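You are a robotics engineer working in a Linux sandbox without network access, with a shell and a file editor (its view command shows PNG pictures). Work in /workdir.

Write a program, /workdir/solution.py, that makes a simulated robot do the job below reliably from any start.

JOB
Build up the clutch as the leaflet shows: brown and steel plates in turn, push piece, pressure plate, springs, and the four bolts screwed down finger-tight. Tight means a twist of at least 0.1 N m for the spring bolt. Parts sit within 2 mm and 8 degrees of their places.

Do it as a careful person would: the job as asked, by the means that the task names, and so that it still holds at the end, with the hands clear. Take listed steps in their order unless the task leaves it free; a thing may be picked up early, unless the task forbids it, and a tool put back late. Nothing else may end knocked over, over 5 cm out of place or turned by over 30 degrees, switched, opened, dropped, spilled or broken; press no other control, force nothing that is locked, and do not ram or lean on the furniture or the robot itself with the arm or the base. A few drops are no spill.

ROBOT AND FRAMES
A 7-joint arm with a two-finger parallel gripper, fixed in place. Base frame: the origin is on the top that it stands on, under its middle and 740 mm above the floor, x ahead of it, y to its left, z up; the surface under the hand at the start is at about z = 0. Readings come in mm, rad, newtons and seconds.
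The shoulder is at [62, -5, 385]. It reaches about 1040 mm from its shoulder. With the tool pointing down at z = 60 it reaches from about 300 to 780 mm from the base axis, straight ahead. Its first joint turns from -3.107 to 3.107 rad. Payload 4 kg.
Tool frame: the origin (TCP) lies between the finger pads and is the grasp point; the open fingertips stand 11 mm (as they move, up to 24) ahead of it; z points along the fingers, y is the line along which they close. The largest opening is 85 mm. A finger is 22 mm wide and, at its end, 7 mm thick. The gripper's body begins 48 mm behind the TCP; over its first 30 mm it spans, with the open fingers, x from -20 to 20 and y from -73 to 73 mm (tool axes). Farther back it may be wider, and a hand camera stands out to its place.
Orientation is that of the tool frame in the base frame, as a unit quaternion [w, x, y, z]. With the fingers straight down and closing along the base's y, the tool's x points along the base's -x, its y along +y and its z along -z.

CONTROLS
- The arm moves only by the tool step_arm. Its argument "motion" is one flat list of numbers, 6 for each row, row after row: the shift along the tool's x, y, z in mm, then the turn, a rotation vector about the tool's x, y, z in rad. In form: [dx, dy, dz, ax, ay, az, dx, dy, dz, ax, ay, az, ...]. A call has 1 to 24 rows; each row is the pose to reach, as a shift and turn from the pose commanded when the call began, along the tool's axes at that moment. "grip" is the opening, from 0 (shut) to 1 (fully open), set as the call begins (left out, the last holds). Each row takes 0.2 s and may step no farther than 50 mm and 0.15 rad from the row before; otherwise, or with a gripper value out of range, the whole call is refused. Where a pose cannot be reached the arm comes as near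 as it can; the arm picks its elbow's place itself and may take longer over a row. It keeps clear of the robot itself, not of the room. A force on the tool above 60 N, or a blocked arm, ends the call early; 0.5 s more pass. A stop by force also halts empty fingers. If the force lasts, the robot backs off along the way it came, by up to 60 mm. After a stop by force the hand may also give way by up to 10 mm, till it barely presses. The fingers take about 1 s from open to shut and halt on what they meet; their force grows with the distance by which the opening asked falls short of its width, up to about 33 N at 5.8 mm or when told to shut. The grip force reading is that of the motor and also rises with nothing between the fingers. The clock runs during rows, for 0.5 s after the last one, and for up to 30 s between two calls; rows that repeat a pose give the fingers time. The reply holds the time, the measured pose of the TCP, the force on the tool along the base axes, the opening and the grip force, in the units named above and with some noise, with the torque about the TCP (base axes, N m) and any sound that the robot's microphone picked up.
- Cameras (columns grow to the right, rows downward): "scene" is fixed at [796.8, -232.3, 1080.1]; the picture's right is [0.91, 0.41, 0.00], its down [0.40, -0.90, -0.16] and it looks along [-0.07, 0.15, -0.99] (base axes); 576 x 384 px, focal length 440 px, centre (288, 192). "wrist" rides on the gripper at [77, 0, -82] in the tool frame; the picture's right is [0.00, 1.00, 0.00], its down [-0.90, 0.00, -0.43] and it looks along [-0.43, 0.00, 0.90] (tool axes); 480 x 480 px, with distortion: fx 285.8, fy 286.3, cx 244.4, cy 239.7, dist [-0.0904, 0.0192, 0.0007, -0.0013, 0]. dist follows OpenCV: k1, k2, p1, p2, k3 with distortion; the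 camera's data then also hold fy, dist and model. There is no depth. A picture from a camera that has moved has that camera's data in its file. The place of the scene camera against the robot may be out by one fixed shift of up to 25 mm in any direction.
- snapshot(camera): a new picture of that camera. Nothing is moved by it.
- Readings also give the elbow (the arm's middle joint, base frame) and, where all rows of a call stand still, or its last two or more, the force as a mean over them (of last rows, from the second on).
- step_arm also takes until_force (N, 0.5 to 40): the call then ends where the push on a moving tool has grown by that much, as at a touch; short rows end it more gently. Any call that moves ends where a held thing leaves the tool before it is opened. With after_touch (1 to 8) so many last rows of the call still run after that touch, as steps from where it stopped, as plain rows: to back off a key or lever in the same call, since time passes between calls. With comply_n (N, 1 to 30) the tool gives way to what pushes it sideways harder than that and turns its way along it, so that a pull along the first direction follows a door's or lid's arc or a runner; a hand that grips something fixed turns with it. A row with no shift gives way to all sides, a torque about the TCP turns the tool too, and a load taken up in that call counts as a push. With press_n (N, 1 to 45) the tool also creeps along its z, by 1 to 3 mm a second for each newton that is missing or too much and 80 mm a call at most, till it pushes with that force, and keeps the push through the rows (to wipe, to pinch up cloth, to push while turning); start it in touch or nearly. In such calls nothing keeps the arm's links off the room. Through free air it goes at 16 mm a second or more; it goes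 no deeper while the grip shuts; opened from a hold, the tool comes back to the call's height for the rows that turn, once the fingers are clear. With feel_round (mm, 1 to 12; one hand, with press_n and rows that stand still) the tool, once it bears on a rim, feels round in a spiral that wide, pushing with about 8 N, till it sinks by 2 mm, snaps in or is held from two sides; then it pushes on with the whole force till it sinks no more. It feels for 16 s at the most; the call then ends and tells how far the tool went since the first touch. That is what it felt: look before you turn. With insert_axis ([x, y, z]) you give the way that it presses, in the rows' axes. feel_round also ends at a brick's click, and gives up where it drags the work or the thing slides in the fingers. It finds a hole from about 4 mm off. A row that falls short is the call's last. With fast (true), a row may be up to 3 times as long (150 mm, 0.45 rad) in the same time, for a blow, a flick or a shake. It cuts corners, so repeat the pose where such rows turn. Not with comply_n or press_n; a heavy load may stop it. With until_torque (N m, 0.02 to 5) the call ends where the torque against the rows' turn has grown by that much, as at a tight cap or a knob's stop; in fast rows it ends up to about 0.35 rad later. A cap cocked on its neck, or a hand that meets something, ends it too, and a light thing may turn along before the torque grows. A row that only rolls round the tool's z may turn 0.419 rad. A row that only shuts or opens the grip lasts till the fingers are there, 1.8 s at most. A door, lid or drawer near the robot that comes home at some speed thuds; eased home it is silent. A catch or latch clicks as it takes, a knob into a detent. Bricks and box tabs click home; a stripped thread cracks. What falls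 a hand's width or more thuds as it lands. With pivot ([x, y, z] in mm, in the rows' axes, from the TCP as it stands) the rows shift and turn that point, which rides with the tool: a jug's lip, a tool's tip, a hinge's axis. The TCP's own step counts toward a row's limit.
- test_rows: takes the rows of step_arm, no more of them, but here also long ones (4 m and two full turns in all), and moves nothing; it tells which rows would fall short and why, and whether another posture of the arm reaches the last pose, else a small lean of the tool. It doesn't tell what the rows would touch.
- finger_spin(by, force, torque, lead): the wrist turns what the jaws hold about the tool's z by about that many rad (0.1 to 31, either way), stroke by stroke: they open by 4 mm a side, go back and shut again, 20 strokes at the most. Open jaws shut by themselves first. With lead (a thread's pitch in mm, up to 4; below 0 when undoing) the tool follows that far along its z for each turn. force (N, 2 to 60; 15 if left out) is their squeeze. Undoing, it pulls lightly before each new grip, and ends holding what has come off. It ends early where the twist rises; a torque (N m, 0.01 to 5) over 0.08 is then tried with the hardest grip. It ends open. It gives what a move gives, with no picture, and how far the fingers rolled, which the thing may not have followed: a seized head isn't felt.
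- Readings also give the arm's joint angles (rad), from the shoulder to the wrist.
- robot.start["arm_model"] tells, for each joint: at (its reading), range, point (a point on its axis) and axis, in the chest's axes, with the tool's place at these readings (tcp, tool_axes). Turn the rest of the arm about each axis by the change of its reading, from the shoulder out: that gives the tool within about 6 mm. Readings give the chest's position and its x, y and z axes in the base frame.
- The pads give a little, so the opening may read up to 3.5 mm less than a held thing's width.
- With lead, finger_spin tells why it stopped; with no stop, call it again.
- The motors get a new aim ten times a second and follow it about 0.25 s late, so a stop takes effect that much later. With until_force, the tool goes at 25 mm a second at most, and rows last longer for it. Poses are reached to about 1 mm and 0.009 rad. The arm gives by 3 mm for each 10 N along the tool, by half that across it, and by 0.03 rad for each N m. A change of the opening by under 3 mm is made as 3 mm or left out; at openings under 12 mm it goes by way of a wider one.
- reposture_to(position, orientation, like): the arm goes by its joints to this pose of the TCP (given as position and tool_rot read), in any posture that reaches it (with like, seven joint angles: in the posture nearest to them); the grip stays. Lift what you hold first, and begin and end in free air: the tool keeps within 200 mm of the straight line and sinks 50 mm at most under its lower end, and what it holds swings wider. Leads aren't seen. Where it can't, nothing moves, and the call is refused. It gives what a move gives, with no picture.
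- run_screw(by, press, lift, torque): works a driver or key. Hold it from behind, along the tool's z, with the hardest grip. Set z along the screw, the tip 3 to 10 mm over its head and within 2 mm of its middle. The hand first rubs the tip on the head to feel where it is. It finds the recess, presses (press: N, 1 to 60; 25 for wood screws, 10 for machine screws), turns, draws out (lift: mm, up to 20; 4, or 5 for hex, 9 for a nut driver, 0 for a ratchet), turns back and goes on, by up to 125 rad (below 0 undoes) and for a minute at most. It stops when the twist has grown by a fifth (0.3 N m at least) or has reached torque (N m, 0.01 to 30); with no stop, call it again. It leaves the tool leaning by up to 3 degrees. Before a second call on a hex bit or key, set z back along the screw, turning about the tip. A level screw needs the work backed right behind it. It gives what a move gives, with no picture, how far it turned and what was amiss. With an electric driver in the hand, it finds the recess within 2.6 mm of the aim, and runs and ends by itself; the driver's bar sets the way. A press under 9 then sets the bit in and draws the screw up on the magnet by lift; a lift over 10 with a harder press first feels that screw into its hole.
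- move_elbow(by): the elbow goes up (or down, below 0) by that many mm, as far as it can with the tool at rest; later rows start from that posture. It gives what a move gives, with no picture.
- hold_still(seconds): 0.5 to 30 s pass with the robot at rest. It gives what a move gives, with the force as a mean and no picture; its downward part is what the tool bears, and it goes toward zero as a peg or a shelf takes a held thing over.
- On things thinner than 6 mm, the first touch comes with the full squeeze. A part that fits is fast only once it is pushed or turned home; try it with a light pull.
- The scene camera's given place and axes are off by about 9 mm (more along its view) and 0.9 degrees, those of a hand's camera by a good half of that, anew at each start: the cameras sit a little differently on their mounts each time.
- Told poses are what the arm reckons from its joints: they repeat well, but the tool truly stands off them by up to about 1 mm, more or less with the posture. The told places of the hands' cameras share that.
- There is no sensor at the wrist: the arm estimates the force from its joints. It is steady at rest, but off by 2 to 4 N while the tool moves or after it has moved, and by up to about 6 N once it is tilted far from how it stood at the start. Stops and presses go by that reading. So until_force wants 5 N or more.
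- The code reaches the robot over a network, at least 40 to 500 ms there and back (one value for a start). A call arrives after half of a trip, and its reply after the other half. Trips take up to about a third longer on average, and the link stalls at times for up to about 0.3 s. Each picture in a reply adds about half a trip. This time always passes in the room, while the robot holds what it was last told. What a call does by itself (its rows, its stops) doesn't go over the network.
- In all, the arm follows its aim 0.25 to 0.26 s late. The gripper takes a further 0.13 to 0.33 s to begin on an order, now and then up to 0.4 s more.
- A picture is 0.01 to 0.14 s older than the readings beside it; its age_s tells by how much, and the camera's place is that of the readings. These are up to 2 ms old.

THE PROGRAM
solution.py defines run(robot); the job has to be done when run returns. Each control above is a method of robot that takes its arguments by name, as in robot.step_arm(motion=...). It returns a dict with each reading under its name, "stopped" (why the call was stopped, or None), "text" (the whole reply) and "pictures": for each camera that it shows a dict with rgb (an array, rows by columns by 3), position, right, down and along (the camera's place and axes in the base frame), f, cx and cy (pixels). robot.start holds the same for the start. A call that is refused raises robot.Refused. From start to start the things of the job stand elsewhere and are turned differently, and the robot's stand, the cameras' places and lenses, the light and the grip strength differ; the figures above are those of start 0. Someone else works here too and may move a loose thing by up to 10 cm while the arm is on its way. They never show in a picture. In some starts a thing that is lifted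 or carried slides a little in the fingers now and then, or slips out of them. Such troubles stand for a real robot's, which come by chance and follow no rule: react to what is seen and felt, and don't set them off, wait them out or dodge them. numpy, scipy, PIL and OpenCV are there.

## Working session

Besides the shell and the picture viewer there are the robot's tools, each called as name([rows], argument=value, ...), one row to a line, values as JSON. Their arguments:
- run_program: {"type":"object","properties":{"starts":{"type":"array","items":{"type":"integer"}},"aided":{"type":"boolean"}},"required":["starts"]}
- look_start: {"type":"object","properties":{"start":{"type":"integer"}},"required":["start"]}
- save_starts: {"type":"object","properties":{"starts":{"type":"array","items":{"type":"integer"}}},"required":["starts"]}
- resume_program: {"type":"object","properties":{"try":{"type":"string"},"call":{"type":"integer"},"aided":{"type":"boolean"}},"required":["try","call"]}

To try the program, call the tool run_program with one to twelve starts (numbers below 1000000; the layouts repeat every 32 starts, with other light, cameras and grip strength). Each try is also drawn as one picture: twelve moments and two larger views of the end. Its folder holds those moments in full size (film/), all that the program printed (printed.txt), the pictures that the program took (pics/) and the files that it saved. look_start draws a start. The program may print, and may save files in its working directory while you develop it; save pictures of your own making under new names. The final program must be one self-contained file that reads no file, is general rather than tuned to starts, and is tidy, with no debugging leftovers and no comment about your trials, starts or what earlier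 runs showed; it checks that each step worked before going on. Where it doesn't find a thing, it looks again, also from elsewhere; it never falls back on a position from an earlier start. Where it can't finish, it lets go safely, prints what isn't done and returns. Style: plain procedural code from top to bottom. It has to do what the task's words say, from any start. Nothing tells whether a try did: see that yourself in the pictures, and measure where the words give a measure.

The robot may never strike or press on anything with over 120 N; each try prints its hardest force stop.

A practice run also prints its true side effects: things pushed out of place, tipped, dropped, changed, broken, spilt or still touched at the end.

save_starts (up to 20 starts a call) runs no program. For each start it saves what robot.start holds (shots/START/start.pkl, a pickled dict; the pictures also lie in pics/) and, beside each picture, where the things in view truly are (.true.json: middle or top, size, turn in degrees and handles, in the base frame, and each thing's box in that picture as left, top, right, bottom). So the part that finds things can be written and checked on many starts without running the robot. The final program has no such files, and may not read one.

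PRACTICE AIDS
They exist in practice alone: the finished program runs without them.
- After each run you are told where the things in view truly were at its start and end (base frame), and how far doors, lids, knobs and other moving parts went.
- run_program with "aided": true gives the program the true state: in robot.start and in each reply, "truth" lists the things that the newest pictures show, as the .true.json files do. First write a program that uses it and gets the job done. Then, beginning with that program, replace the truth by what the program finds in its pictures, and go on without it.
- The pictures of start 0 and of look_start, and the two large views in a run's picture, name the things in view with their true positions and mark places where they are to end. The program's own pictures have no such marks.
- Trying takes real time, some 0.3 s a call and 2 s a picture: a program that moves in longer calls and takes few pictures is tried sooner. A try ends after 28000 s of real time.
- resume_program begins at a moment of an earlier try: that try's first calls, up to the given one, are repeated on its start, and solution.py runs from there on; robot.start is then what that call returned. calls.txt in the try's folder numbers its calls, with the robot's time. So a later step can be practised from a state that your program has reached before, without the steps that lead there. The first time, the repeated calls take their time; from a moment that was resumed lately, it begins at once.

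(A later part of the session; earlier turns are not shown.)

```bash
cd /workdir; mkdir -p dev; cat > dev/base0.py <<'EOF'
import numpy as np, pickle, os, sys, time
from scipy.spatial.transform import Rotation as Rot
S={}
def quatR(q): return Rot.from_quat([q[1],q[2],q[3],q[0]]).as_matrix()
def Rz(a): return Rot.from_rotvec([0,0,a]).as_matrix()
R0=np.diag([-1.,1,-1])
def down(yaw=0,tilt=0,dirn=None):
    R=Rz(yaw)@R0
    if tilt:
        d=yaw if dirn is None else dirn
        R=Rot.from_rotvec(-tilt*np.array([-np.sin(d),np.cos(d),0])).as_matrix()@R
    return R
def note(r):
    S['r']=r; S['p']=np.array(r['position']); S['R']=quatR(r['tool_rot']); return r
def move(p,R=None,grip=None,step=45,astep=0.14,hold=0,**kw):
    rb=S['robot']; p=np.array(p,float); R=S['R'] if R is None else R
    while True:
        d=S['R'].T@(p-S['p']); w=Rot.from_matrix(S['R'].T@R).as_rotvec()
        n=int(max(1,np.ceil(np.linalg.norm(d)/step),np.ceil(np.linalg.norm(w)/astep)))
        m=min(n,24-hold)
        rows=[np.r_[d,w]*(i+1)/n for i in range(m)]
        rows+= [rows[-1]]*hold
        a=dict(kw)
        if grip is not None: a['grip']=grip
        r=note(rb.step_arm(motion=[float(x) for x in np.ravel(rows)],**a))
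        if m==n or r['stopped']: return r
N=[0]
def snap(cam='wrist',tag=''):
    r=S['robot'].snapshot(camera=cam)
    pickle.dump(r,open(f'snap{N[0]:03d}{tag}.pkl','wb')); N[0]+=1
    return r
def camto(target,dist,yaw,tilt=0):
    R=down(yaw,tilt)
    along=R@np.array([-0.431,0,0.902]); c=np.array(target)-dist*along
    return c-R@np.array([77,0,-82.]),R
EOF
cat dev/base0.py > solution.py; cat >> solution.py <<'EOF'
def run(robot):
    S['robot']=robot; note(robot.start)
    print(os.getcwd(), os.path.exists('/workdir/dev/base0.py'), sys.version, os.cpu_count())
    print(robot.start.get('truth'))
    print([m for m in dir(robot) if not m.startswith('_')])
    r=move([560,0,260],down(0)); print(r['text'], r['pictures'].keys()); snap(); r=snap('scene'); print(r['text'],r.keys())
    B=[650,110,70]
    for yaw,tilt,dist in [(0,0,220),(0,-0.44,170),(1.57,-0.44,170),(-1.57,0,230),(1.57,0,230),(1.57,0.3,230)]:
        p,R=camto(B,dist,yaw,tilt)
        move([S['p'][0],S['p'][1],200]); move([p[0],p[1],200],R)
        r=move(p,R); print(np.round(p,1),r['text']); snap()
    r=move([650,60,260],down(1.57,0.6)); print(r['text']); snap()
    r=move([580,100,240],down(1.57,0.6)); print(r['text']); snap()
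    r=move([720,100,240],down(1.57,0.6)); print(r['text']); snap()
    r=move([650,-50,200],down(0))
    for T,dist,tilt in [([470,-38,24],200,-0.2),([640,-60,24],200,0),([780,-38,24],200,0),([790,118,24],220,0.1)]:
        p,R=camto(T,dist,0,tilt)
        move([S['p'][0],S['p'][1],200]); move([p[0],p[1],200],R)
        r=move(p,R); print(np.round(p,1),r['text']); snap()
EOF
```

```text
(no output)
```

run_program(starts=[0], aided=true)

```text
start 0: the program ran to its end; ended at 63 s after 50 calls; force stops 0; side effects: none; picture: runs/003_start0/film.png
truly, at the start (base frame, mm): friction plate middle [470.0, -38.0, 24.0], turned 0.0 degrees; steel clutch plate middle [830.0, -38.0, 23.0], turned 7.0 degrees; friction plate middle [320.0, -38.0, 24.0], turned 14.0 degrees; steel clutch plate middle [980.0, -38.0, 23.0], turned 21.0 degrees; friction plate middle [470.0, 118.0, 24.0], turned 28.0 degrees; steel clutch plate middle [980.0, 118.0, 23.0], turned 35.0 degrees; friction plate middle [320.0, 118.0, 24.0], turned 42.0 degrees; brass push piece middle [650.0, 0.0, 31.0], turned 0.0 degrees; pressure plate middle [830.0, 118.0, 34.0], turned 0.0 degrees; clutch spring middle [575.0, -42.0, 25.0], turned 0.0 degrees; clutch spring middle [744.0, -6.0, 25.0], turned 93.0 degrees; clutch spring middle [686.0, -68.0, 25.0], turned 44.0 degrees; clutch spring middle [728.0, -56.0, 25.0], turned 164.0 degrees; spring bolt middle [676.0, -139.0, 13.0], turned -80.0 degrees; spring bolt middle [630.0, -95.0, 27.0], turned 0.0 degrees; spring bolt middle [561.0, -126.0, 13.0], turned -149.0 degrees
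truly, at the end (base frame, mm): friction plate middle [470.0, -38.0, 24.0], turned 0.0 degrees; steel clutch plate middle [830.0, -38.0, 23.0], turned 7.0 degrees; friction plate middle [320.0, -38.0, 24.0], turned 14.0 degrees; steel clutch plate middle [980.0, -38.0, 23.0], turned 21.0 degrees; friction plate middle [470.0, 118.0, 24.0], turned 28.0 degrees; steel clutch plate middle [980.0, 118.0, 23.0], turned 35.0 degrees; friction plate middle [320.0, 118.0, 24.0], turned 42.0 degrees; brass push piece middle [650.0, 0.0, 31.0], turned 0.0 degrees; pressure plate middle [830.0, 118.0, 34.0], turned 0.0 degrees; clutch spring middle [575.0, -42.0, 25.0], turned 0.0 degrees; clutch spring middle [744.0, -6.0, 25.0], turned 93.0 degrees; clutch spring middle [686.0, -68.0, 25.0], turned 44.0 degrees; clutch spring middle [728.0, -56.0, 25.0], turned 164.0 degrees; spring bolt middle [676.0, -139.0, 13.0], turned -80.0 degrees; spring bolt middle [630.0, -95.0, 27.0], turned 0.0 degrees; spring bolt middle [561.0, -126.0, 13.0], turned -149.0 degrees
0]
ft_torque: [0.57, 0.03, 0.35]
width: 85.1
finger_force: 0.0
joint angles: [0.445, 0.99, 1.126, 1.562, -1.325, 1.676, -0.663]
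elbow: [383.9, 144.0, 610.8]
joints allow a turn about the tool's z of: [2.269, -3.84]
chest position: [0.0, -0.0, 384.8]
chest axes: [[1.0, 0.0, 0.0], [0.0, 1.0, 0.0], [0.0, 0.0, 1.0]]
time_s: 42.4
position: [720.8, 100.6, 239.1]
tool_rot: [-0.207, 0.678, -0.673, -0.211]
force: [-2.8, -0.9, -0.6]
ft_torque: [0.03, -0.21, -0.05]
width: 85.1
finger_force: 0.0
joint angles: [0.202, 1.192, 1.025, 0.843, -1.452, 1.751, -1.086]
elbow: [446.9, 69.9, 535.0]
joints allow a turn about the tool's z of: [1.92, -4.189]
chest position: [0.0, -0.0, 384.8]
chest axes: [[1.0, 0.0, 0.0], [0.0, 1.0, 0.0], [0.0, 0.0, 1.0]]
[480.5 -38.  122.3] time_s: 49.6
position: [480.4, -38.1, 122.2]
tool_rot: [-0.102, 0.001, 0.995, -0.002]
force: [-1.7, -1.4, -1.4]
ft_torque: [0.16, -0.03, 0.31]
width: 85.1
finger_force: 0.0
joint angles: [0.63, 1.292, 1.408, 1.749, -1.138, 1.464, -2.101]
elbow: [394.2, 231.1, 495.1]
joints allow a turn about the tool's z of: [1.047, -6.283]
chest position: [0.0, -0.0, 384.8]
chest axes: [[1.0, 0.0, 0.0], [0.0, 1.0, 0.0], [0.0, 0.0, 1.0]]
[630.8 -60.  122.4] time_s: 53.9
position: [630.3, -60.6, 122.9]
tool_rot: [-0.002, 0.001, 1.0, 0.001]
force: [0.1, 0.7, 0.8]
ft_torque: [-0.09, 0.03, 0.26]
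width: 85.1
finger_force: 0.1
joint angles: [0.469, 1.323, 1.379, 1.384, -1.288, 1.436, -2.272]
elbow: [430.0, 176.0, 482.2]
joints allow a turn about the tool's z of: [0.698, -6.283]
chest position: [0.0, -0.0, 384.8]
chest axes: [[1.0, 0.0, 0.0], [0.0, 1.0, 0.0], [0.0, 0.0, 1.0]]
[770.8 -38.  122.4] time_s: 58.4
position: [772.3, -38.2, 123.1]
tool_rot: [0.001, 0.001, 1.0, 0.001]
force: [-0.3, -1.3, 0.1]
ft_torque: [0.08, 0.24, 0.21]
width: 85.1
finger_force: 0.1
joint angles: [0.171, 1.433, 1.337, 0.515, -1.302, 1.576, -2.815]
elbow: [473.2, 61.1, 436.9]
joints allow a turn about the tool's z of: [0.175, -5.934]
chest position: [0.0, -0.0, 384.8]
chest axes: [[1.0, 0.0, 0.0], [0.0, 1.0, 0.0], [0.0, 0.0, 1.0]]
[760.6 118.  138.1] time_s: 62.5
position: [760.5, 117.3, 138.1]
tool_rot: [0.05, -0.002, 0.999, 0.0]
force: [-0.6, -2.1, 0.3]
ft_torque: [0.29, -0.1, 0.25]
width: 85.1
finger_force: 0.0
joint angles: [0.515, 1.377, 1.344, 0.798, -1.3, 1.45, -2.88]
elbow: [425.0, 195.1, 460.0]
joints allow a turn about the tool's z of: [0.175, -6.109]
chest position: [0.0, -0.0, 384.8]
chest axes: [[1.0, 0.0, 0.0], [0.0, 1.0, 0.0], [0.0, 0.0, 1.0]]
```

```bash
cd /workdir; ls runs/003_start0 runs/003_start0/pics | head -80; head -c 600 runs/003_start0/printed.txt; echo; grep -n "^\['" runs/003_start0/printed.txt; head -20 runs/003_start0/calls.txt
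```

```text
runs/003_start0:
calls.txt
film
film.png
pics
printed.txt
snap000.pkl
snap001.pkl
snap002.pkl
snap003.pkl
snap004.pkl
snap005.pkl
snap006.pkl
snap007.pkl
snap008.pkl
snap009.pkl
snap010.pkl
snap011.pkl
snap012.pkl
snap013.pkl
snap014.pkl
solution.py

runs/003_start0/pics:
000_scene.json
000_scene.png
000_wrist.json
000_wrist.png
002_wrist.json
002_wrist.png
003_scene.json
003_scene.png
007_wrist.json
007_wrist.png
012_wrist.json
012_wrist.png
017_wrist.json
017_wrist.png
023_wrist.json
023_wrist.png
028_wrist.json
028_wrist.png
032_wrist.json
032_wrist.png
035_wrist.json
035_wrist.png
037_wrist.json
037_wrist.png
039_wrist.json
039_wrist.png
045_wrist.json
045_wrist.png
050_wrist.json
050_wrist.png
055_wrist.json
055_wrist.png
060_wrist.json
060_wrist.png
/workdir/runs/003_start0 True 3.13.15 (main, Aug  5 2026, 12:25:43) [GCC 15.3.0] 2
[{'name': 'friction plate', 'centre': [470.0, -38.0, 24.0], 'size': [123.0, 123.0, 3.0], 'yaw': 0.0, 'tilt': 0, 'foot_top_z': [22.0, 25.0]}, {'name': 'steel clutch plate', 'centre': [830.0, -38.0, 23.0], 'size': [107.0, 107.0, 2.0], 'yaw': 7.0, 'tilt': 0, 'foot_top_z': [22.0, 24.0]}, {'name': 'friction plate', 'centre': [320.0, -38.0, 24.0], 'size': [123.0, 123.0, 3.0], 'yaw': 14.0, 'tilt': 0, 'foot_top_z': [22.0, 25.0]}, {'name': 'steel clutch plate', 'centre': [980.0, -38.0, 23.0], 'size': [107.0, 107.0, 2.0],
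3:['Refused', 'start']
1 2.2 s step_arm
2 2.4 s snapshot
3 2.7 s snapshot
4 4.8 s step_arm
5 6.1 s step_arm
6 7.0 s step_arm
7 7.2 s snapshot
8 8.3 s step_arm
9 10.0 s step_arm
10 12.3 s step_arm
11 12.5 s snapshot
12 13.6 s step_arm
13 16.9 s step_arm
14 18.0 s step_arm
15 18.2 s snapshot
16 19.6 s step_arm
17 24.9 s step_arm
18 25.9 s step_arm
19 26.1 s snapshot
20 27.2 s step_arm
```

```bash
cd /workdir; cat > dev/mont.py <<'EOF'
import sys
from PIL import Image
def mont(files,out,cols=2,scale=1.8,crop=None):
    ims=[Image.open(f).convert('RGB') if isinstance(f,str) else Image.fromarray(f) for f in files]
    if crop: ims=[i.crop(crop) for i in ims]
    ims=[i.resize((int(i.width*scale),int(i.height*scale)),Image.BICUBIC) for i in ims]
    w=max(i.width for i in ims);h=max(i.height for i in ims)
    W=Image.new('RGB',(w*cols,h*((len(ims)+cols-1)//cols)))
    for k,i in enumerate(ims): W.paste(i,((k%cols)*w,(k//cols)*h))
    W.save(out)
if __name__=='__main__':
    mont(sys.argv[4:],sys.argv[1],int(sys.argv[2]),float(sys.argv[3]))
EOF
P=runs/003_start0/pics; python3 -c "
import sys; sys.path.insert(0,'dev')
from mont import mont
P='runs/003_start0/pics/'
mont([P+f'{i:03d}_wrist.png' for i in (7,12,23,32)],'v/a.png',2,2.6,(84,80,404,400))
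mont([P+f'{i:03d}_wrist.png' for i in (35,39)],'v/b.png',2,1.9)
mont([P+f'{i:03d}_wrist.png' for i in (45,50,55,60)],'v/c.png',2,2.6,(84,80,404,400))
"
```

```text
(no output)
```

View /workdir/v/a.png

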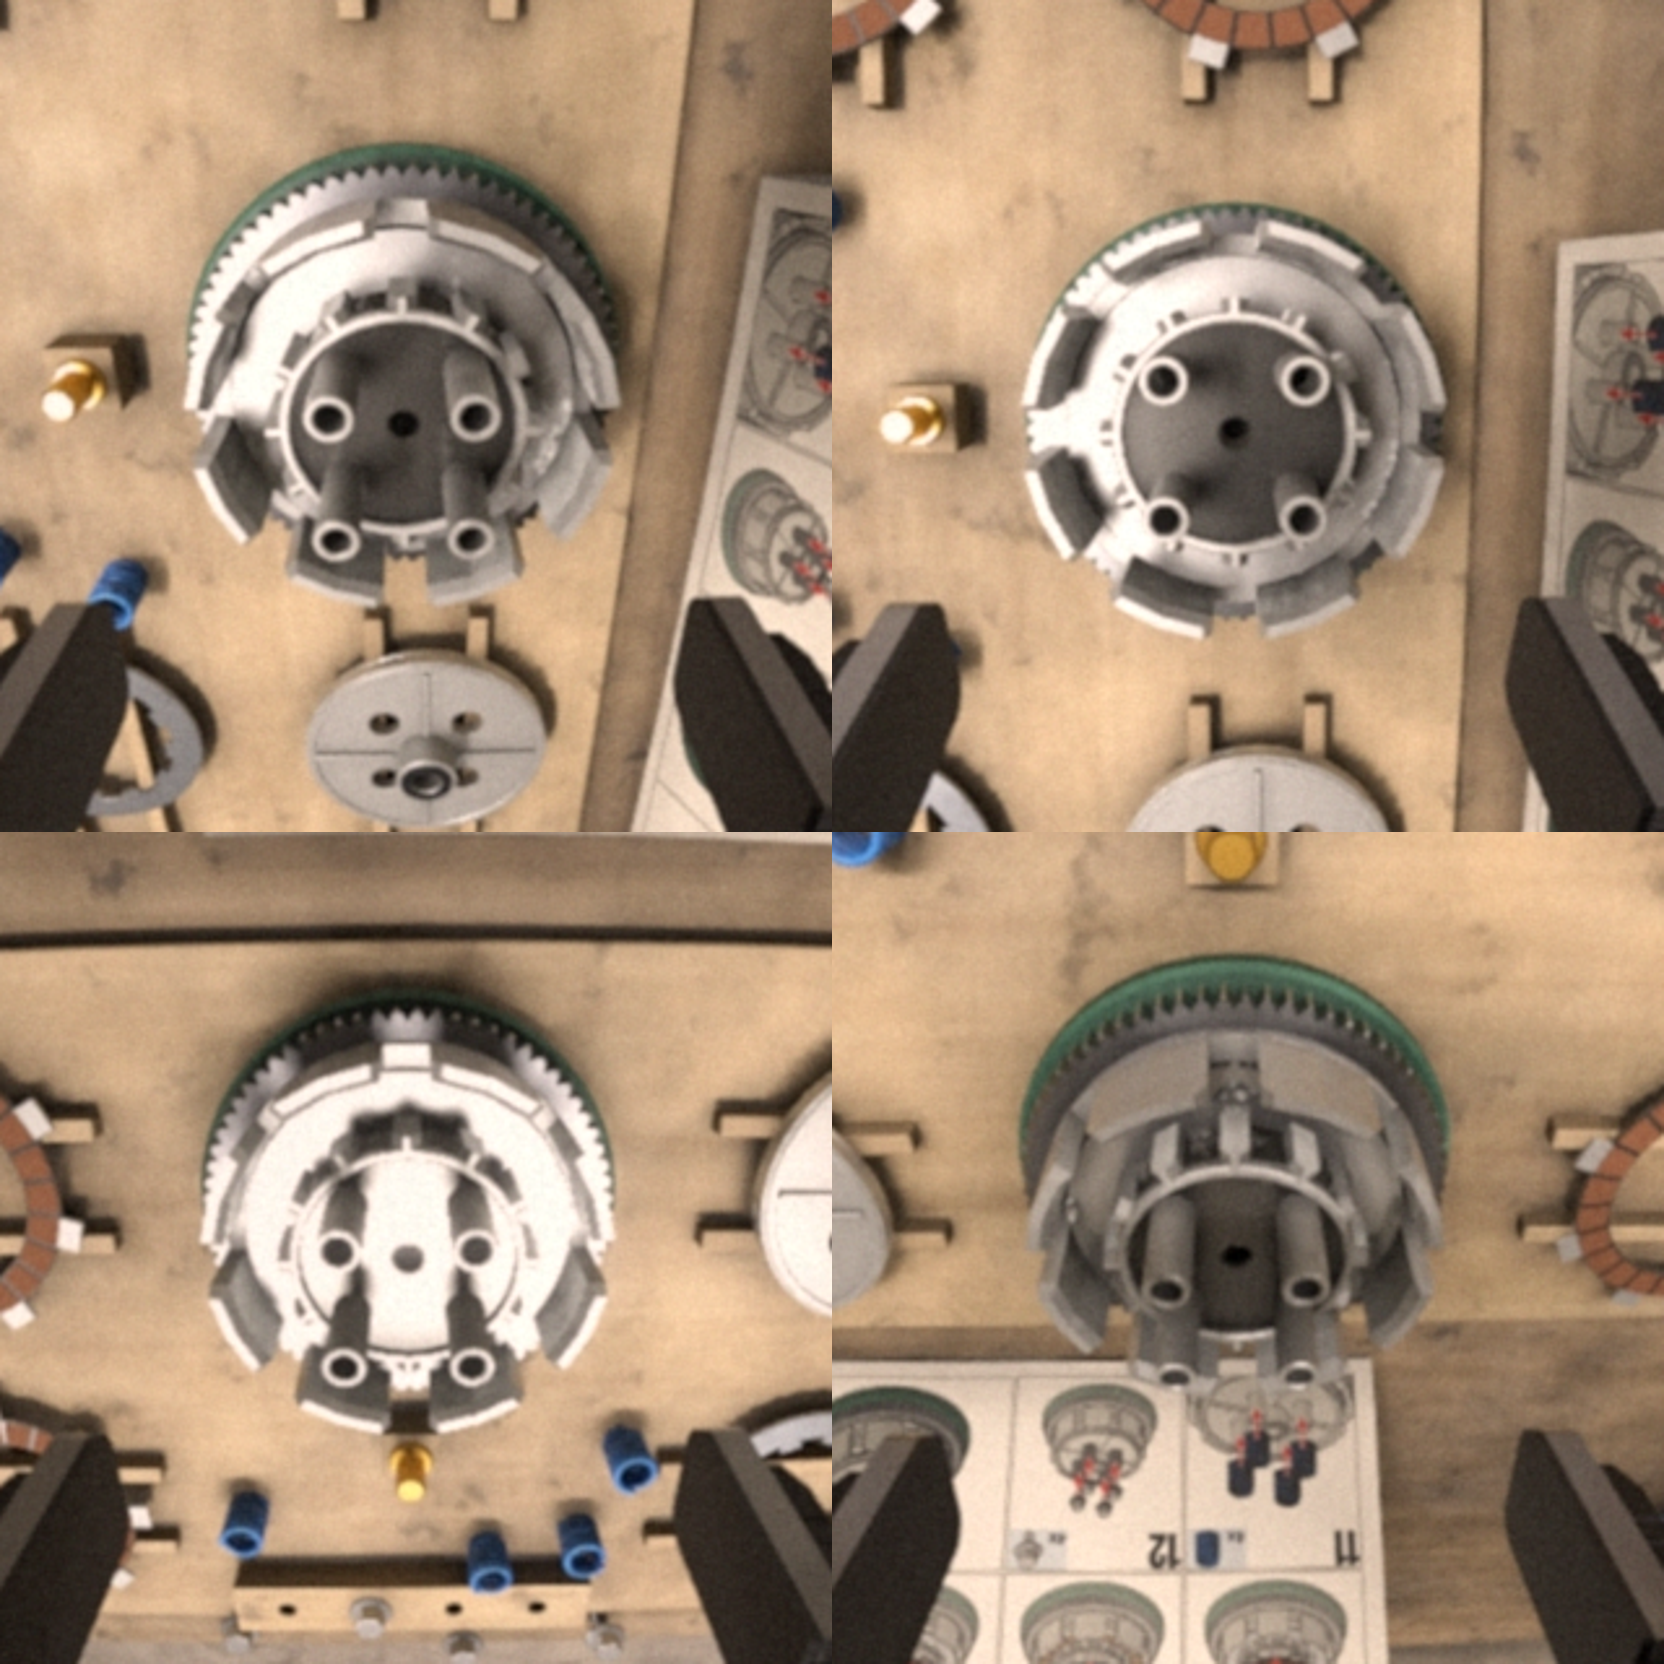

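View /workdir/v/b.png

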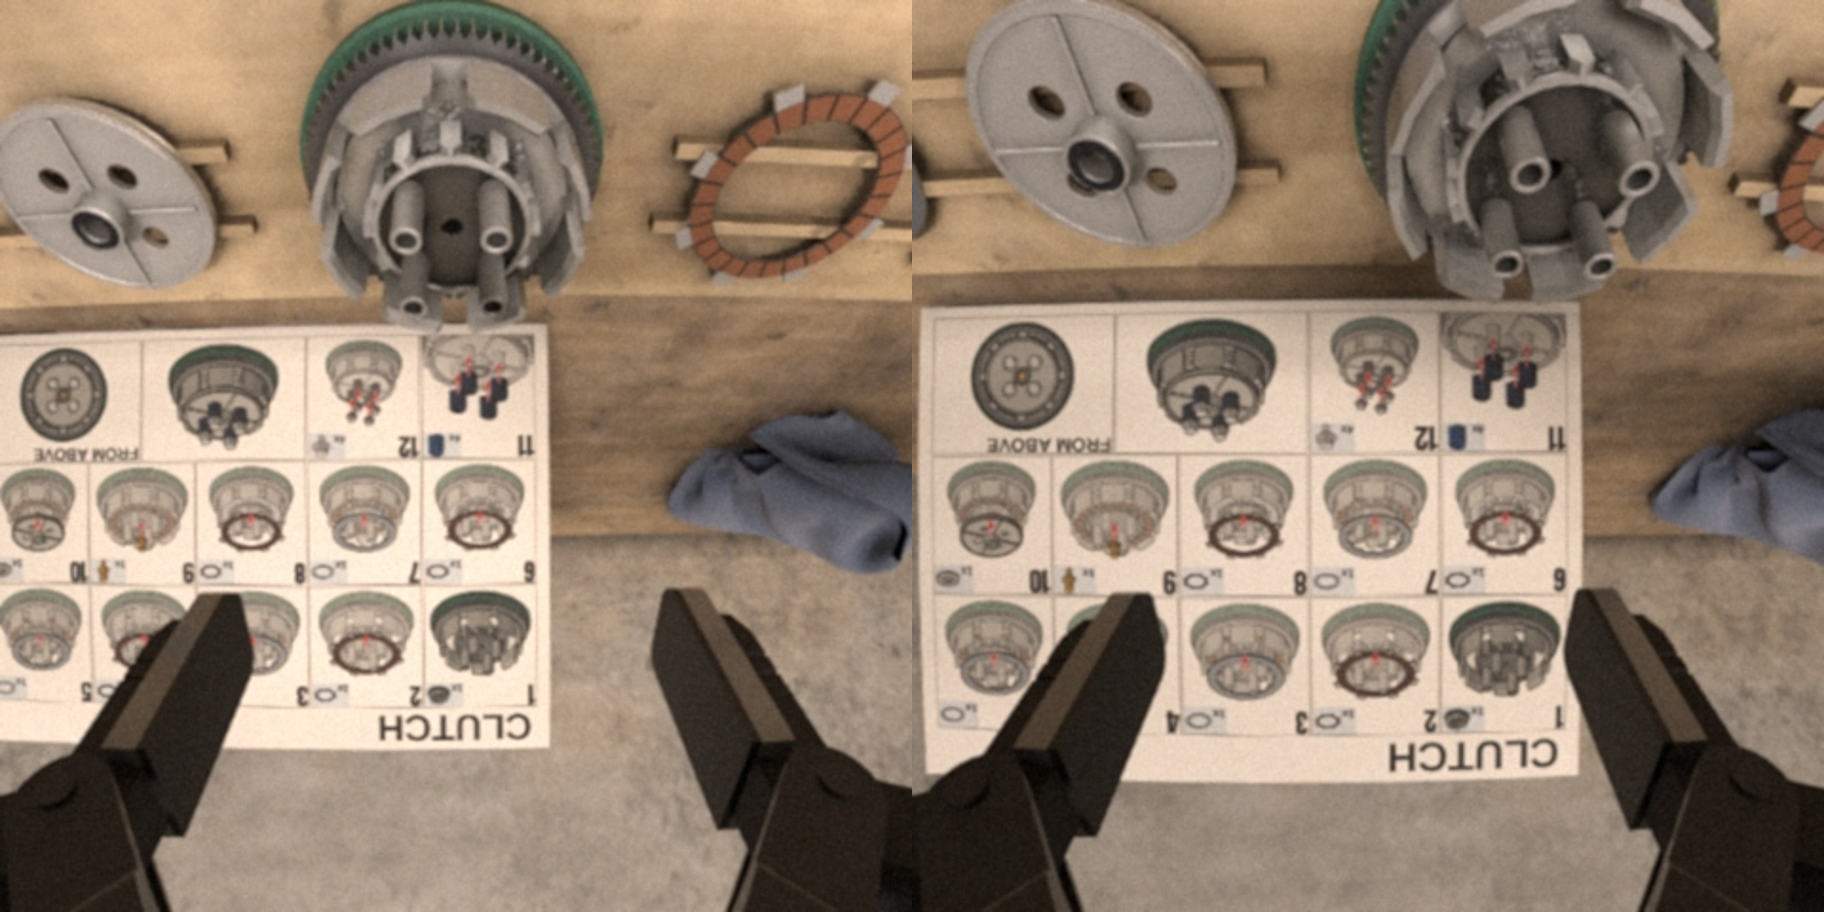

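View /workdir/v/c.png

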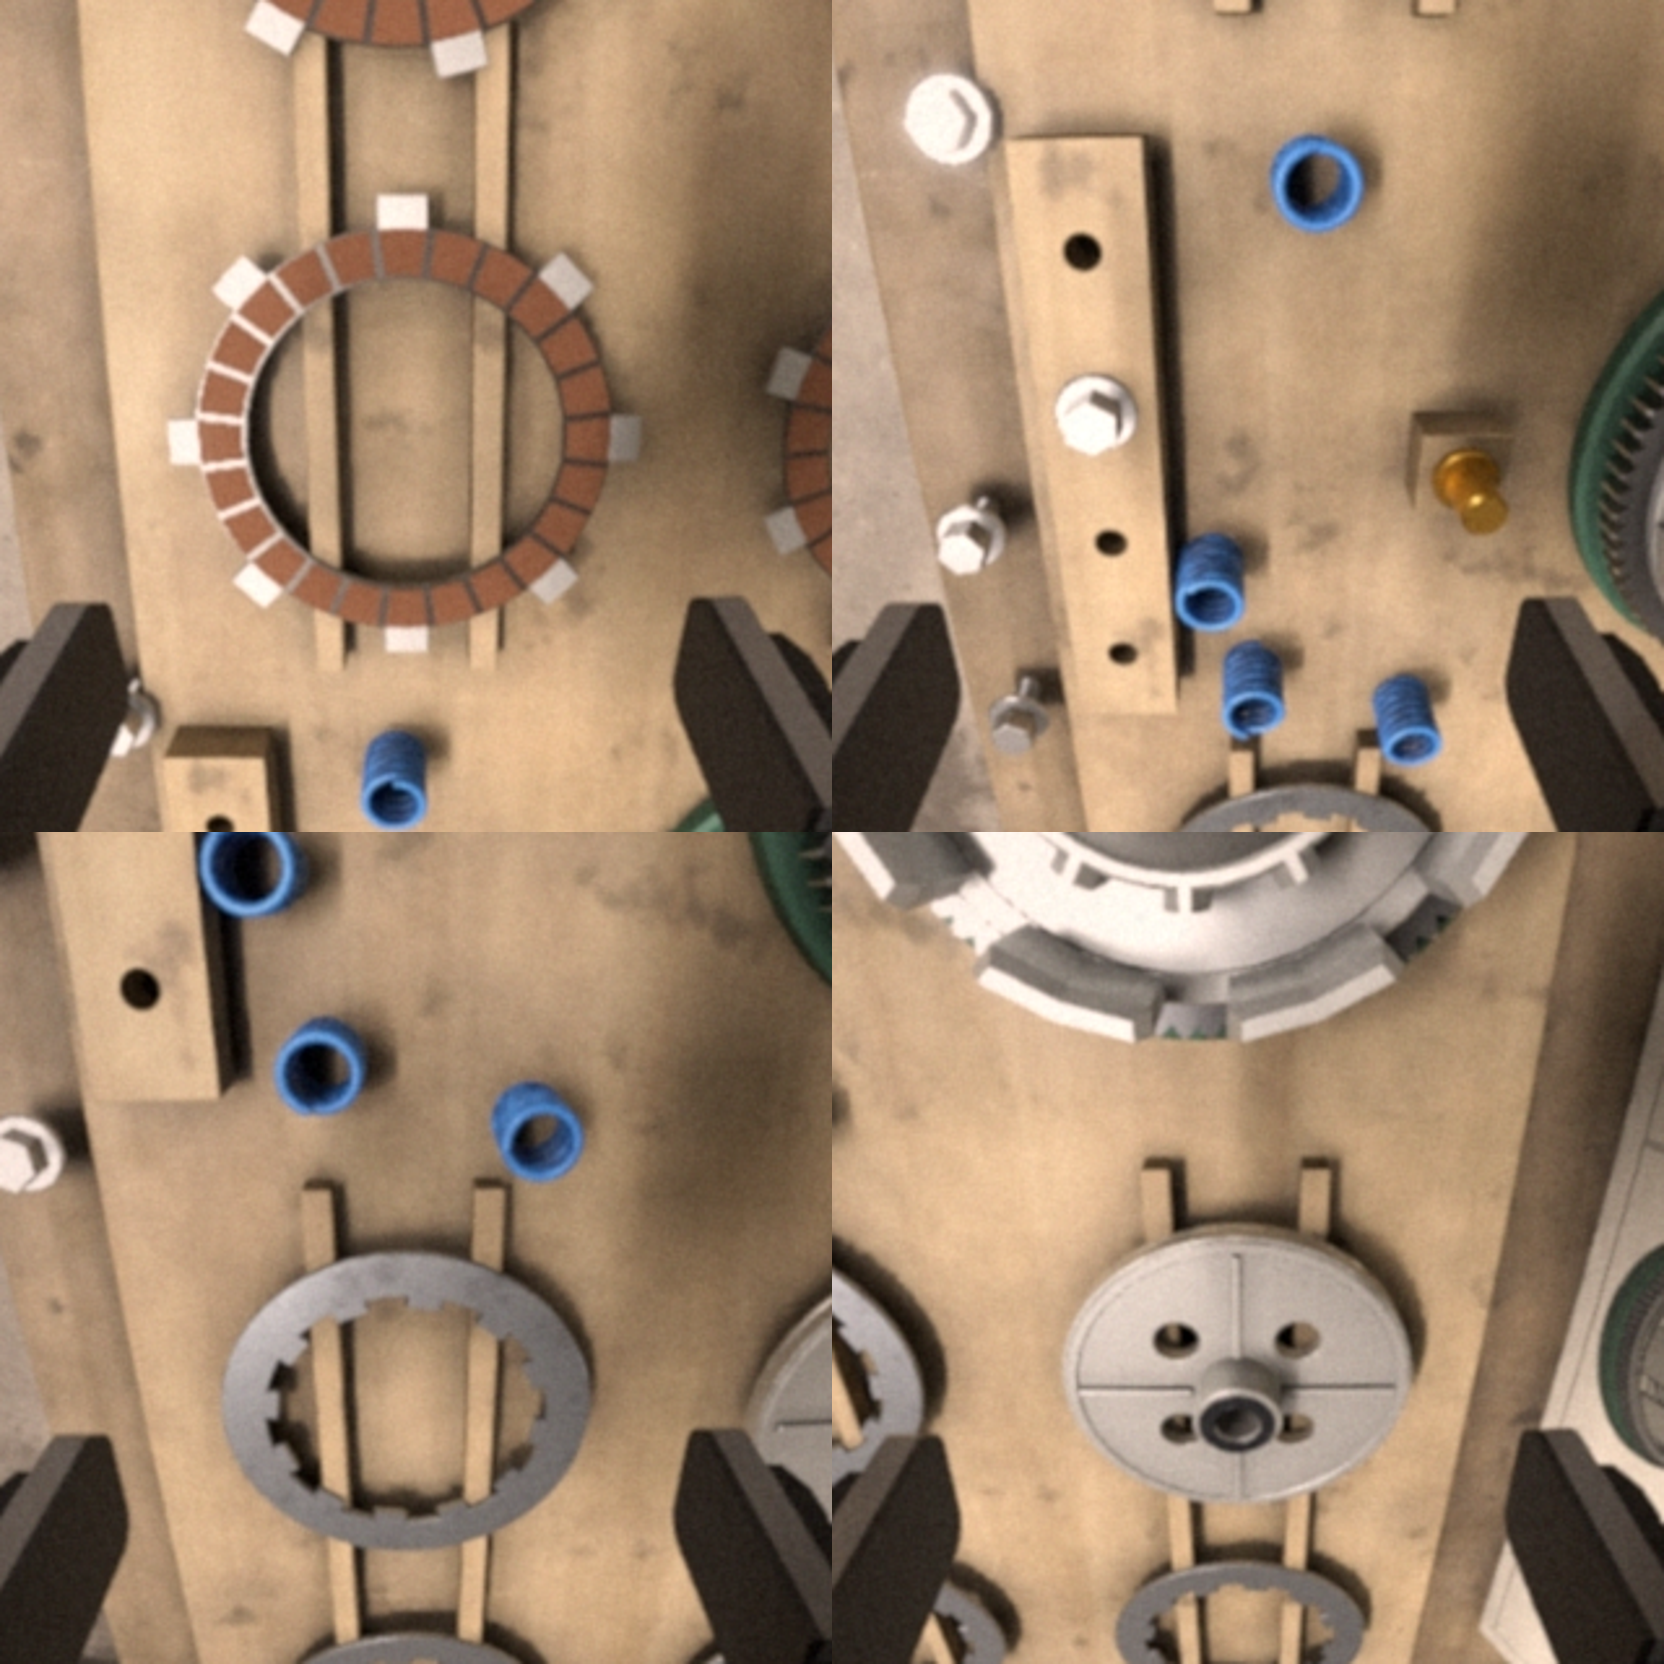

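View /workdir/runs/003_start0/film.png

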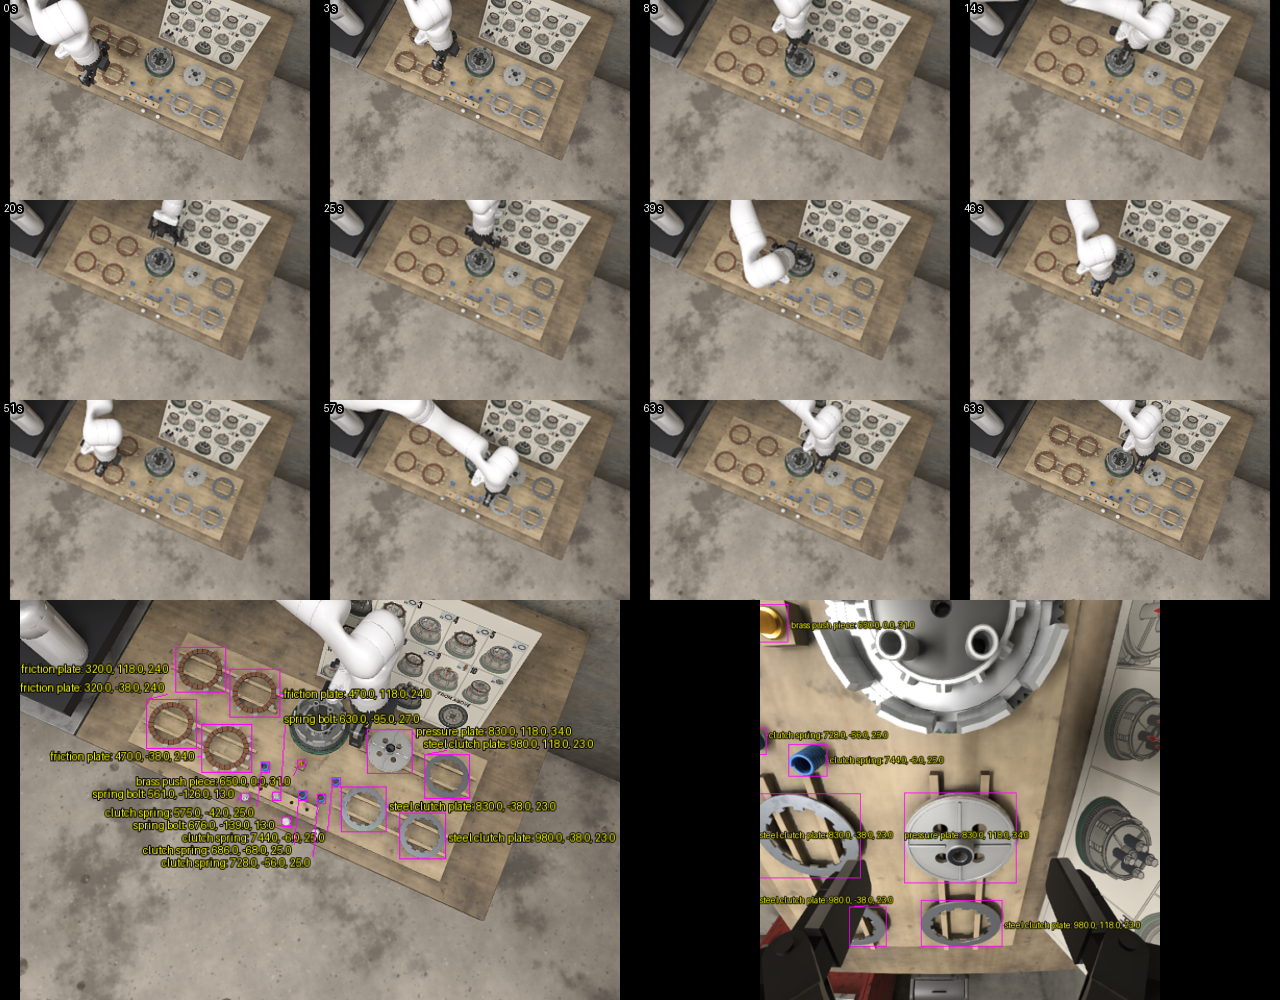

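```bash
cd /workdir; ls runs/003_start0/film; python3 -c "
import pickle
r=pickle.load(open('runs/003_start0/snap003.pkl','rb'))
print(r.keys()); print(r['text']); 
for t in r['truth']: print(t)
print({k:v for k,v in r['pictures']['wrist'].items() if k!='rgb'})
"; grep -A3 -n 'time_s' runs/003_start0/printed.txt | head -60 | cut -c1-100
```

```text
00_0s.png
01_3s.png
02_8s.png
03_14s.png
04_20s.png
05_25s.png
06_39s.png
07_46s.png
08_51s.png
09_57s.png
10_63s.png
11_63s.png
dict_keys(['stopped', 'text', 'taken', 'truth', 'pictures'])
taken
{'name': 'friction plate', 'centre': [470.0, -38.0, 24.0], 'size': [123.0, 123.0, 3.0], 'yaw': 0.0, 'tilt': 0, 'foot_top_z': [22.0, 25.0]}
{'name': 'steel clutch plate', 'centre': [830.0, -38.0, 23.0], 'size': [107.0, 107.0, 2.0], 'yaw': 7.0, 'tilt': 0, 'foot_top_z': [22.0, 24.0]}
{'name': 'friction plate', 'centre': [320.0, -38.0, 24.0], 'size': [123.0, 123.0, 3.0], 'yaw': 14.0, 'tilt': 0, 'foot_top_z': [22.0, 25.0]}
{'name': 'steel clutch plate', 'centre': [980.0, -38.0, 23.0], 'size': [107.0, 107.0, 2.0], 'yaw': 21.0, 'tilt': 0, 'foot_top_z': [22.0, 24.0]}
{'name': 'friction plate', 'centre': [470.0, 118.0, 24.0], 'size': [123.0, 123.0, 3.0], 'yaw': 28.0, 'tilt': 0, 'foot_top_z': [22.0, 25.0]}
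{'name': 'steel clutch plate', 'centre': [980.0, 118.0, 23.0], 'size': [107.0, 107.0, 2.0], 'yaw': 35.0, 'tilt': 0, 'foot_top_z': [22.0, 24.0]}
{'name': 'friction plate', 'centre': [320.0, 118.0, 24.0], 'size': [123.0, 123.0, 3.0], 'yaw': 42.0, 'tilt': 0, 'foot_top_z': [22.0, 25.0]}
{'name': 'brass push piece', 'centre': [650.0, 0.0, 31.0], 'size': [18.0, 18.0, 35.0], 'yaw': 0.0, 'tilt': 0, 'foot_top_z': [13.0, 48.0]}
{'name': 'pressure plate', 'centre': [830.0, 118.0, 34.0], 'size': [108.0, 108.0, 24.0], 'yaw': 0.0, 'tilt': 0, 'foot_top_z': [22.0, 46.0]}
{'name': 'clutch spring', 'centre': [575.0, -42.0, 25.0], 'size': [20.0, 20.0, 25.0], 'yaw': 0.0, 'tilt': 0, 'foot_top_z': [12.0, 37.0]}
{'name': 'clutch spring', 'centre': [744.0, -6.0, 25.0], 'size': [20.0, 20.0, 25.0], 'yaw': 93.0, 'tilt': 0, 'foot_top_z': [12.0, 37.0]}
{'name': 'clutch spring', 'centre': [686.0, -68.0, 25.0], 'size': [20.0, 20.0, 25.0], 'yaw': 44.0, 'tilt': 0, 'foot_top_z': [12.0, 37.0]}
{'name': 'clutch spring', 'centre': [728.0, -56.0, 25.0], 'size': [20.0, 20.0, 25.0], 'yaw': 164.0, 'tilt': 0, 'foot_top_z': [12.0, 37.0]}
{'name': 'spring bolt', 'centre': [676.0, -139.0, 13.0], 'size': [21.0, 21.0, 25.0], 'yaw': -80.0, 'tilt': 0, 'foot_top_z': [0.0, 25.0]}
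{'name': 'spring bolt', 'centre': [630.0, -95.0, 27.0], 'size': [21.0, 21.0, 25.0], 'yaw': 0.0, 'tilt': 0, 'foot_top_z': [14.0, 39.0]}
{'name': 'spring bolt', 'centre': [561.0, -126.0, 13.0], 'size': [21.0, 21.0, 25.0], 'yaw': -149.0, 'tilt': 0, 'foot_top_z': [0.0, 25.0]}
{'position': array([622.2, 108.5, 289.7]), 'right': array([-0.005 ,  1.    ,  0.0068]), 'down': array([0.9921, 0.0041, 0.1258]), 'along': array([ 0.1258,  0.0073, -0.992 ]), 'f': 285.8, 'cx': 244.4, 'cy': 239.7, 'fy': 286.3, 'dist': array([-0.0904,  0.0192,  0.0007, -0.0013,  0.    ]), 'model': 'radial', 'age_s': 0.08}
4:time_s: 2.2
5-position: [560.0, -0.4, 260.8]
6-tool_rot: [0.0, 0.001, 1.0, 0.0]
7-force: [0.6, -0.9, -0.9]
--
17:[632.2 110.  186.4] time_s: 7.0
18-position: [633.0, 109.6, 186.7]
19-tool_rot: [0.003, 0.0, 1.0, 0.002]
20-force: [-2.7, -0.9, -0.7]
--
29:[683.8 110.  133. ] time_s: 12.3
30-position: [669.6, 109.7, 188.8]
31-tool_rot: [-0.16, -0.003, 0.987, 0.003]
32-force: [-1.3, -0.6, 1.3]
--
42:[650.  143.8 133. ] time_s: 18.0
43-position: [650.5, 144.3, 133.0]
44-tool_rot: [0.155, 0.691, -0.69, 0.154]
45-force: [-0.1, -1.4, 1.5]
--
54:[650.  132.1 195.5] time_s: 25.9
55-position: [649.7, 132.0, 196.0]
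56-tool_rot: [-0.002, 0.708, 0.707, -0.002]
57-force: [0.4, -0.4, -0.2]
--
66:[650.   87.9 195.5] time_s: 33.4
67-position: [649.7, 87.1, 194.7]
68-tool_rot: [-0.001, 0.708, -0.706, -0.001]
69-force: [-0.5, -1.3, -1.0]
--
78:[650.   51.8 183.3] time_s: 37.2
79-position: [651.0, 51.6, 183.0]
80-tool_rot: [-0.103, 0.7, -0.699, -0.108]
81-force: [-3.4, -0.2, -1.4]
--
90:time_s: 38.9
91-position: [648.8, 59.7, 259.9]
92-tool_rot: [0.208, -0.674, 0.677, 0.208]
93-force: [-1.0, -1.3, -1.3]
--
102:time_s: 40.4
103-position: [579.6, 100.5, 239.9]
104-tool_rot: [0.211, -0.673, 0.677, 0.208]
105-force: [0.6, -1.5, -3.0]
--
114:time_s: 42.4
115-position: [720.8, 100.6, 239.1]
116-tool_rot: [-0.207, 0.678, -0.673, -0.211]
117-force: [-2.8, -0.9, -0.6]
--
126:[480.5 -38.  122.3] time_s: 49.6
127-position: [480.4, -38.1, 122.2]
128-tool_rot: [-0.102, 0.001, 0.995, -0.002]
129-force: [-1.7, -1.4, -1.4]
--
138:[630.8 -60.  122.4] time_s: 53.9
139-position: [630.3, -60.6, 122.9]
140-tool_rot: [-0.002, 0.001, 1.0, 0.001]
141-force: [0.1, 0.7, 0.8]
--
```

```bash
cd /workdir; cat > dev/g.py <<'EOF'
import numpy as np, cv2, pickle, glob, json
from scipy.spatial.transform import Rotation as Rot
from scipy.optimize import least_squares
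from scipy.ndimage import map_coordinates, gaussian_filter1d
from PIL import Image
import sys; sys.path.insert(0,'/workdir/dev')
from mont import mont
def loadpic(path):
    d=json.load(open(path[:-4]+'.json')); d={k:(np.array(v) if isinstance(v,list) else v) for k,v in d.items()}
    d['rgb']=np.array(Image.open(path).convert('RGB')); return d
def cam(p,m=np.zeros(6)):
    R=np.array([p['right'],p['down'],p['along']]).T
    u,_,vt=np.linalg.svd(R); R=u@vt
    return np.array(p['position'])+R@m[:3], R@Rot.from_rotvec(m[3:]).as_matrix()
def proj(p,P,m=np.zeros(6)):
    c,R=cam(p,m); Q=(np.asarray(P,float)-c)@R
    x=Q[...,0]/Q[...,2]; y=Q[...,1]/Q[...,2]
    k1,k2,p1,p2,k3=p.get('dist',np.zeros(5)); r2=x*x+y*y; g=1+r2*(k1+r2*(k2+r2*k3))
    xd=x*g+2*p1*x*y+p2*(r2+2*x*x); yd=y*g+p1*(r2+2*y*y)+2*p2*x*y
    return np.stack([p['f']*xd+p['cx']-.5,p.get('fy',p['f'])*yd+p['cy']-.5],-1)
def ray(p,uv,m=np.zeros(6)):
    c,R=cam(p,m); K=np.array([[p['f'],0,p['cx']-.5],[0,p.get('fy',p['f']),p['cy']-.5],[0,0,1]])
    xy=cv2.undistortPoints(np.array(uv,float).reshape(-1,1,2),K,np.array(p.get('dist',np.zeros(5)))).reshape(-1,2)
    return c,np.c_[xy,np.ones(len(xy))]@R.T
def onplane(p,uv,z,m=np.zeros(6)):
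    c,d=ray(p,uv,m); return c+d*((z-c[2])/d[:,2])[:,None]
def rect(p,c,half,res,m=np.zeros(6)):
    t=np.arange(-half,half+1e-6,res); X,Y=np.meshgrid(t,-t)
    uv=proj(p,np.stack([c[0]+X,c[1]+Y,0*X+c[2]],-1),m).astype(np.float32)
    return cv2.remap(p['rgb'],uv[...,0],uv[...,1],cv2.INTER_CUBIC)
def circ(c,r,n=48,a0=0):
    a=a0+np.arange(n)*2*np.pi/n; N=np.c_[np.cos(a),np.sin(a),0*a]; return np.array(c)+r*N,N
def search(F,uv,nv,reach,sign):
    t=np.arange(-reach,reach+.01,.25); tv=nv[:,::-1]*[1,-1]
    pr=0
    for s in (-1,0,1):
        q=uv[:,None]+t[None,:,None]*nv[:,None]+s*tv[:,None]
        pr=pr+map_coordinates(F,[q[...,1],q[...,0]],order=1,mode='nearest')/3
    g=gaussian_filter1d(pr,3,axis=1,order=1)*4
    g=np.abs(g) if sign==0 else g*sign
    k=np.clip(g.argmax(1),1,len(t)-2); i=np.arange(len(k))
    a,b,c=g[i,k-1],g[i,k],g[i,k+1]
    return t[k]+.25*np.clip(.5*(a-c)/np.minimum(a-2*b+c,-1e-9),-1,1), b
def normals(p,P,N,m):
    T=np.cross([0,0,1],N); uv=proj(p,P,m); tv=proj(p,P+.1*T,m)-uv; tv/=np.linalg.norm(tv,axis=1)[:,None]
    nv=tv[:,::-1]*[1,-1]; nv*=np.sign(((proj(p,P+.1*N,m)-uv)*nv).sum(1))[:,None]
    return uv,nv
def draw(p,sets,m,scale=4,crop=None):
    im=cv2.resize(p['rgb'],None,fx=scale,fy=scale,interpolation=cv2.INTER_CUBIC)
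    for P,col in sets:
        for u in proj(p,P,m):
            cv2.circle(im,tuple(int(round(((x+.5)*scale-.5)*16)) for x in u),16,col,-1,cv2.LINE_AA,4)
    if crop is not None: im=im[crop[1]*scale:crop[3]*scale,crop[0]*scale:crop[2]*scale]
    return im
EOF
cat > dev/m1.py <<'EOF'
from g import *
P='/workdir/runs/003_start0/pics/'
ids=[7,12,17,23,28,32,35,37,39]
pics=[loadpic(P+f'{i:03d}_wrist.png') for i in ids]
ims=[rect(p,[650,110,84],70,.25) for p in pics]
mont(ims,'/workdir/v/a.png',3,1)
EOF
cd dev; python3 m1.py
```

```text
(no output)
```

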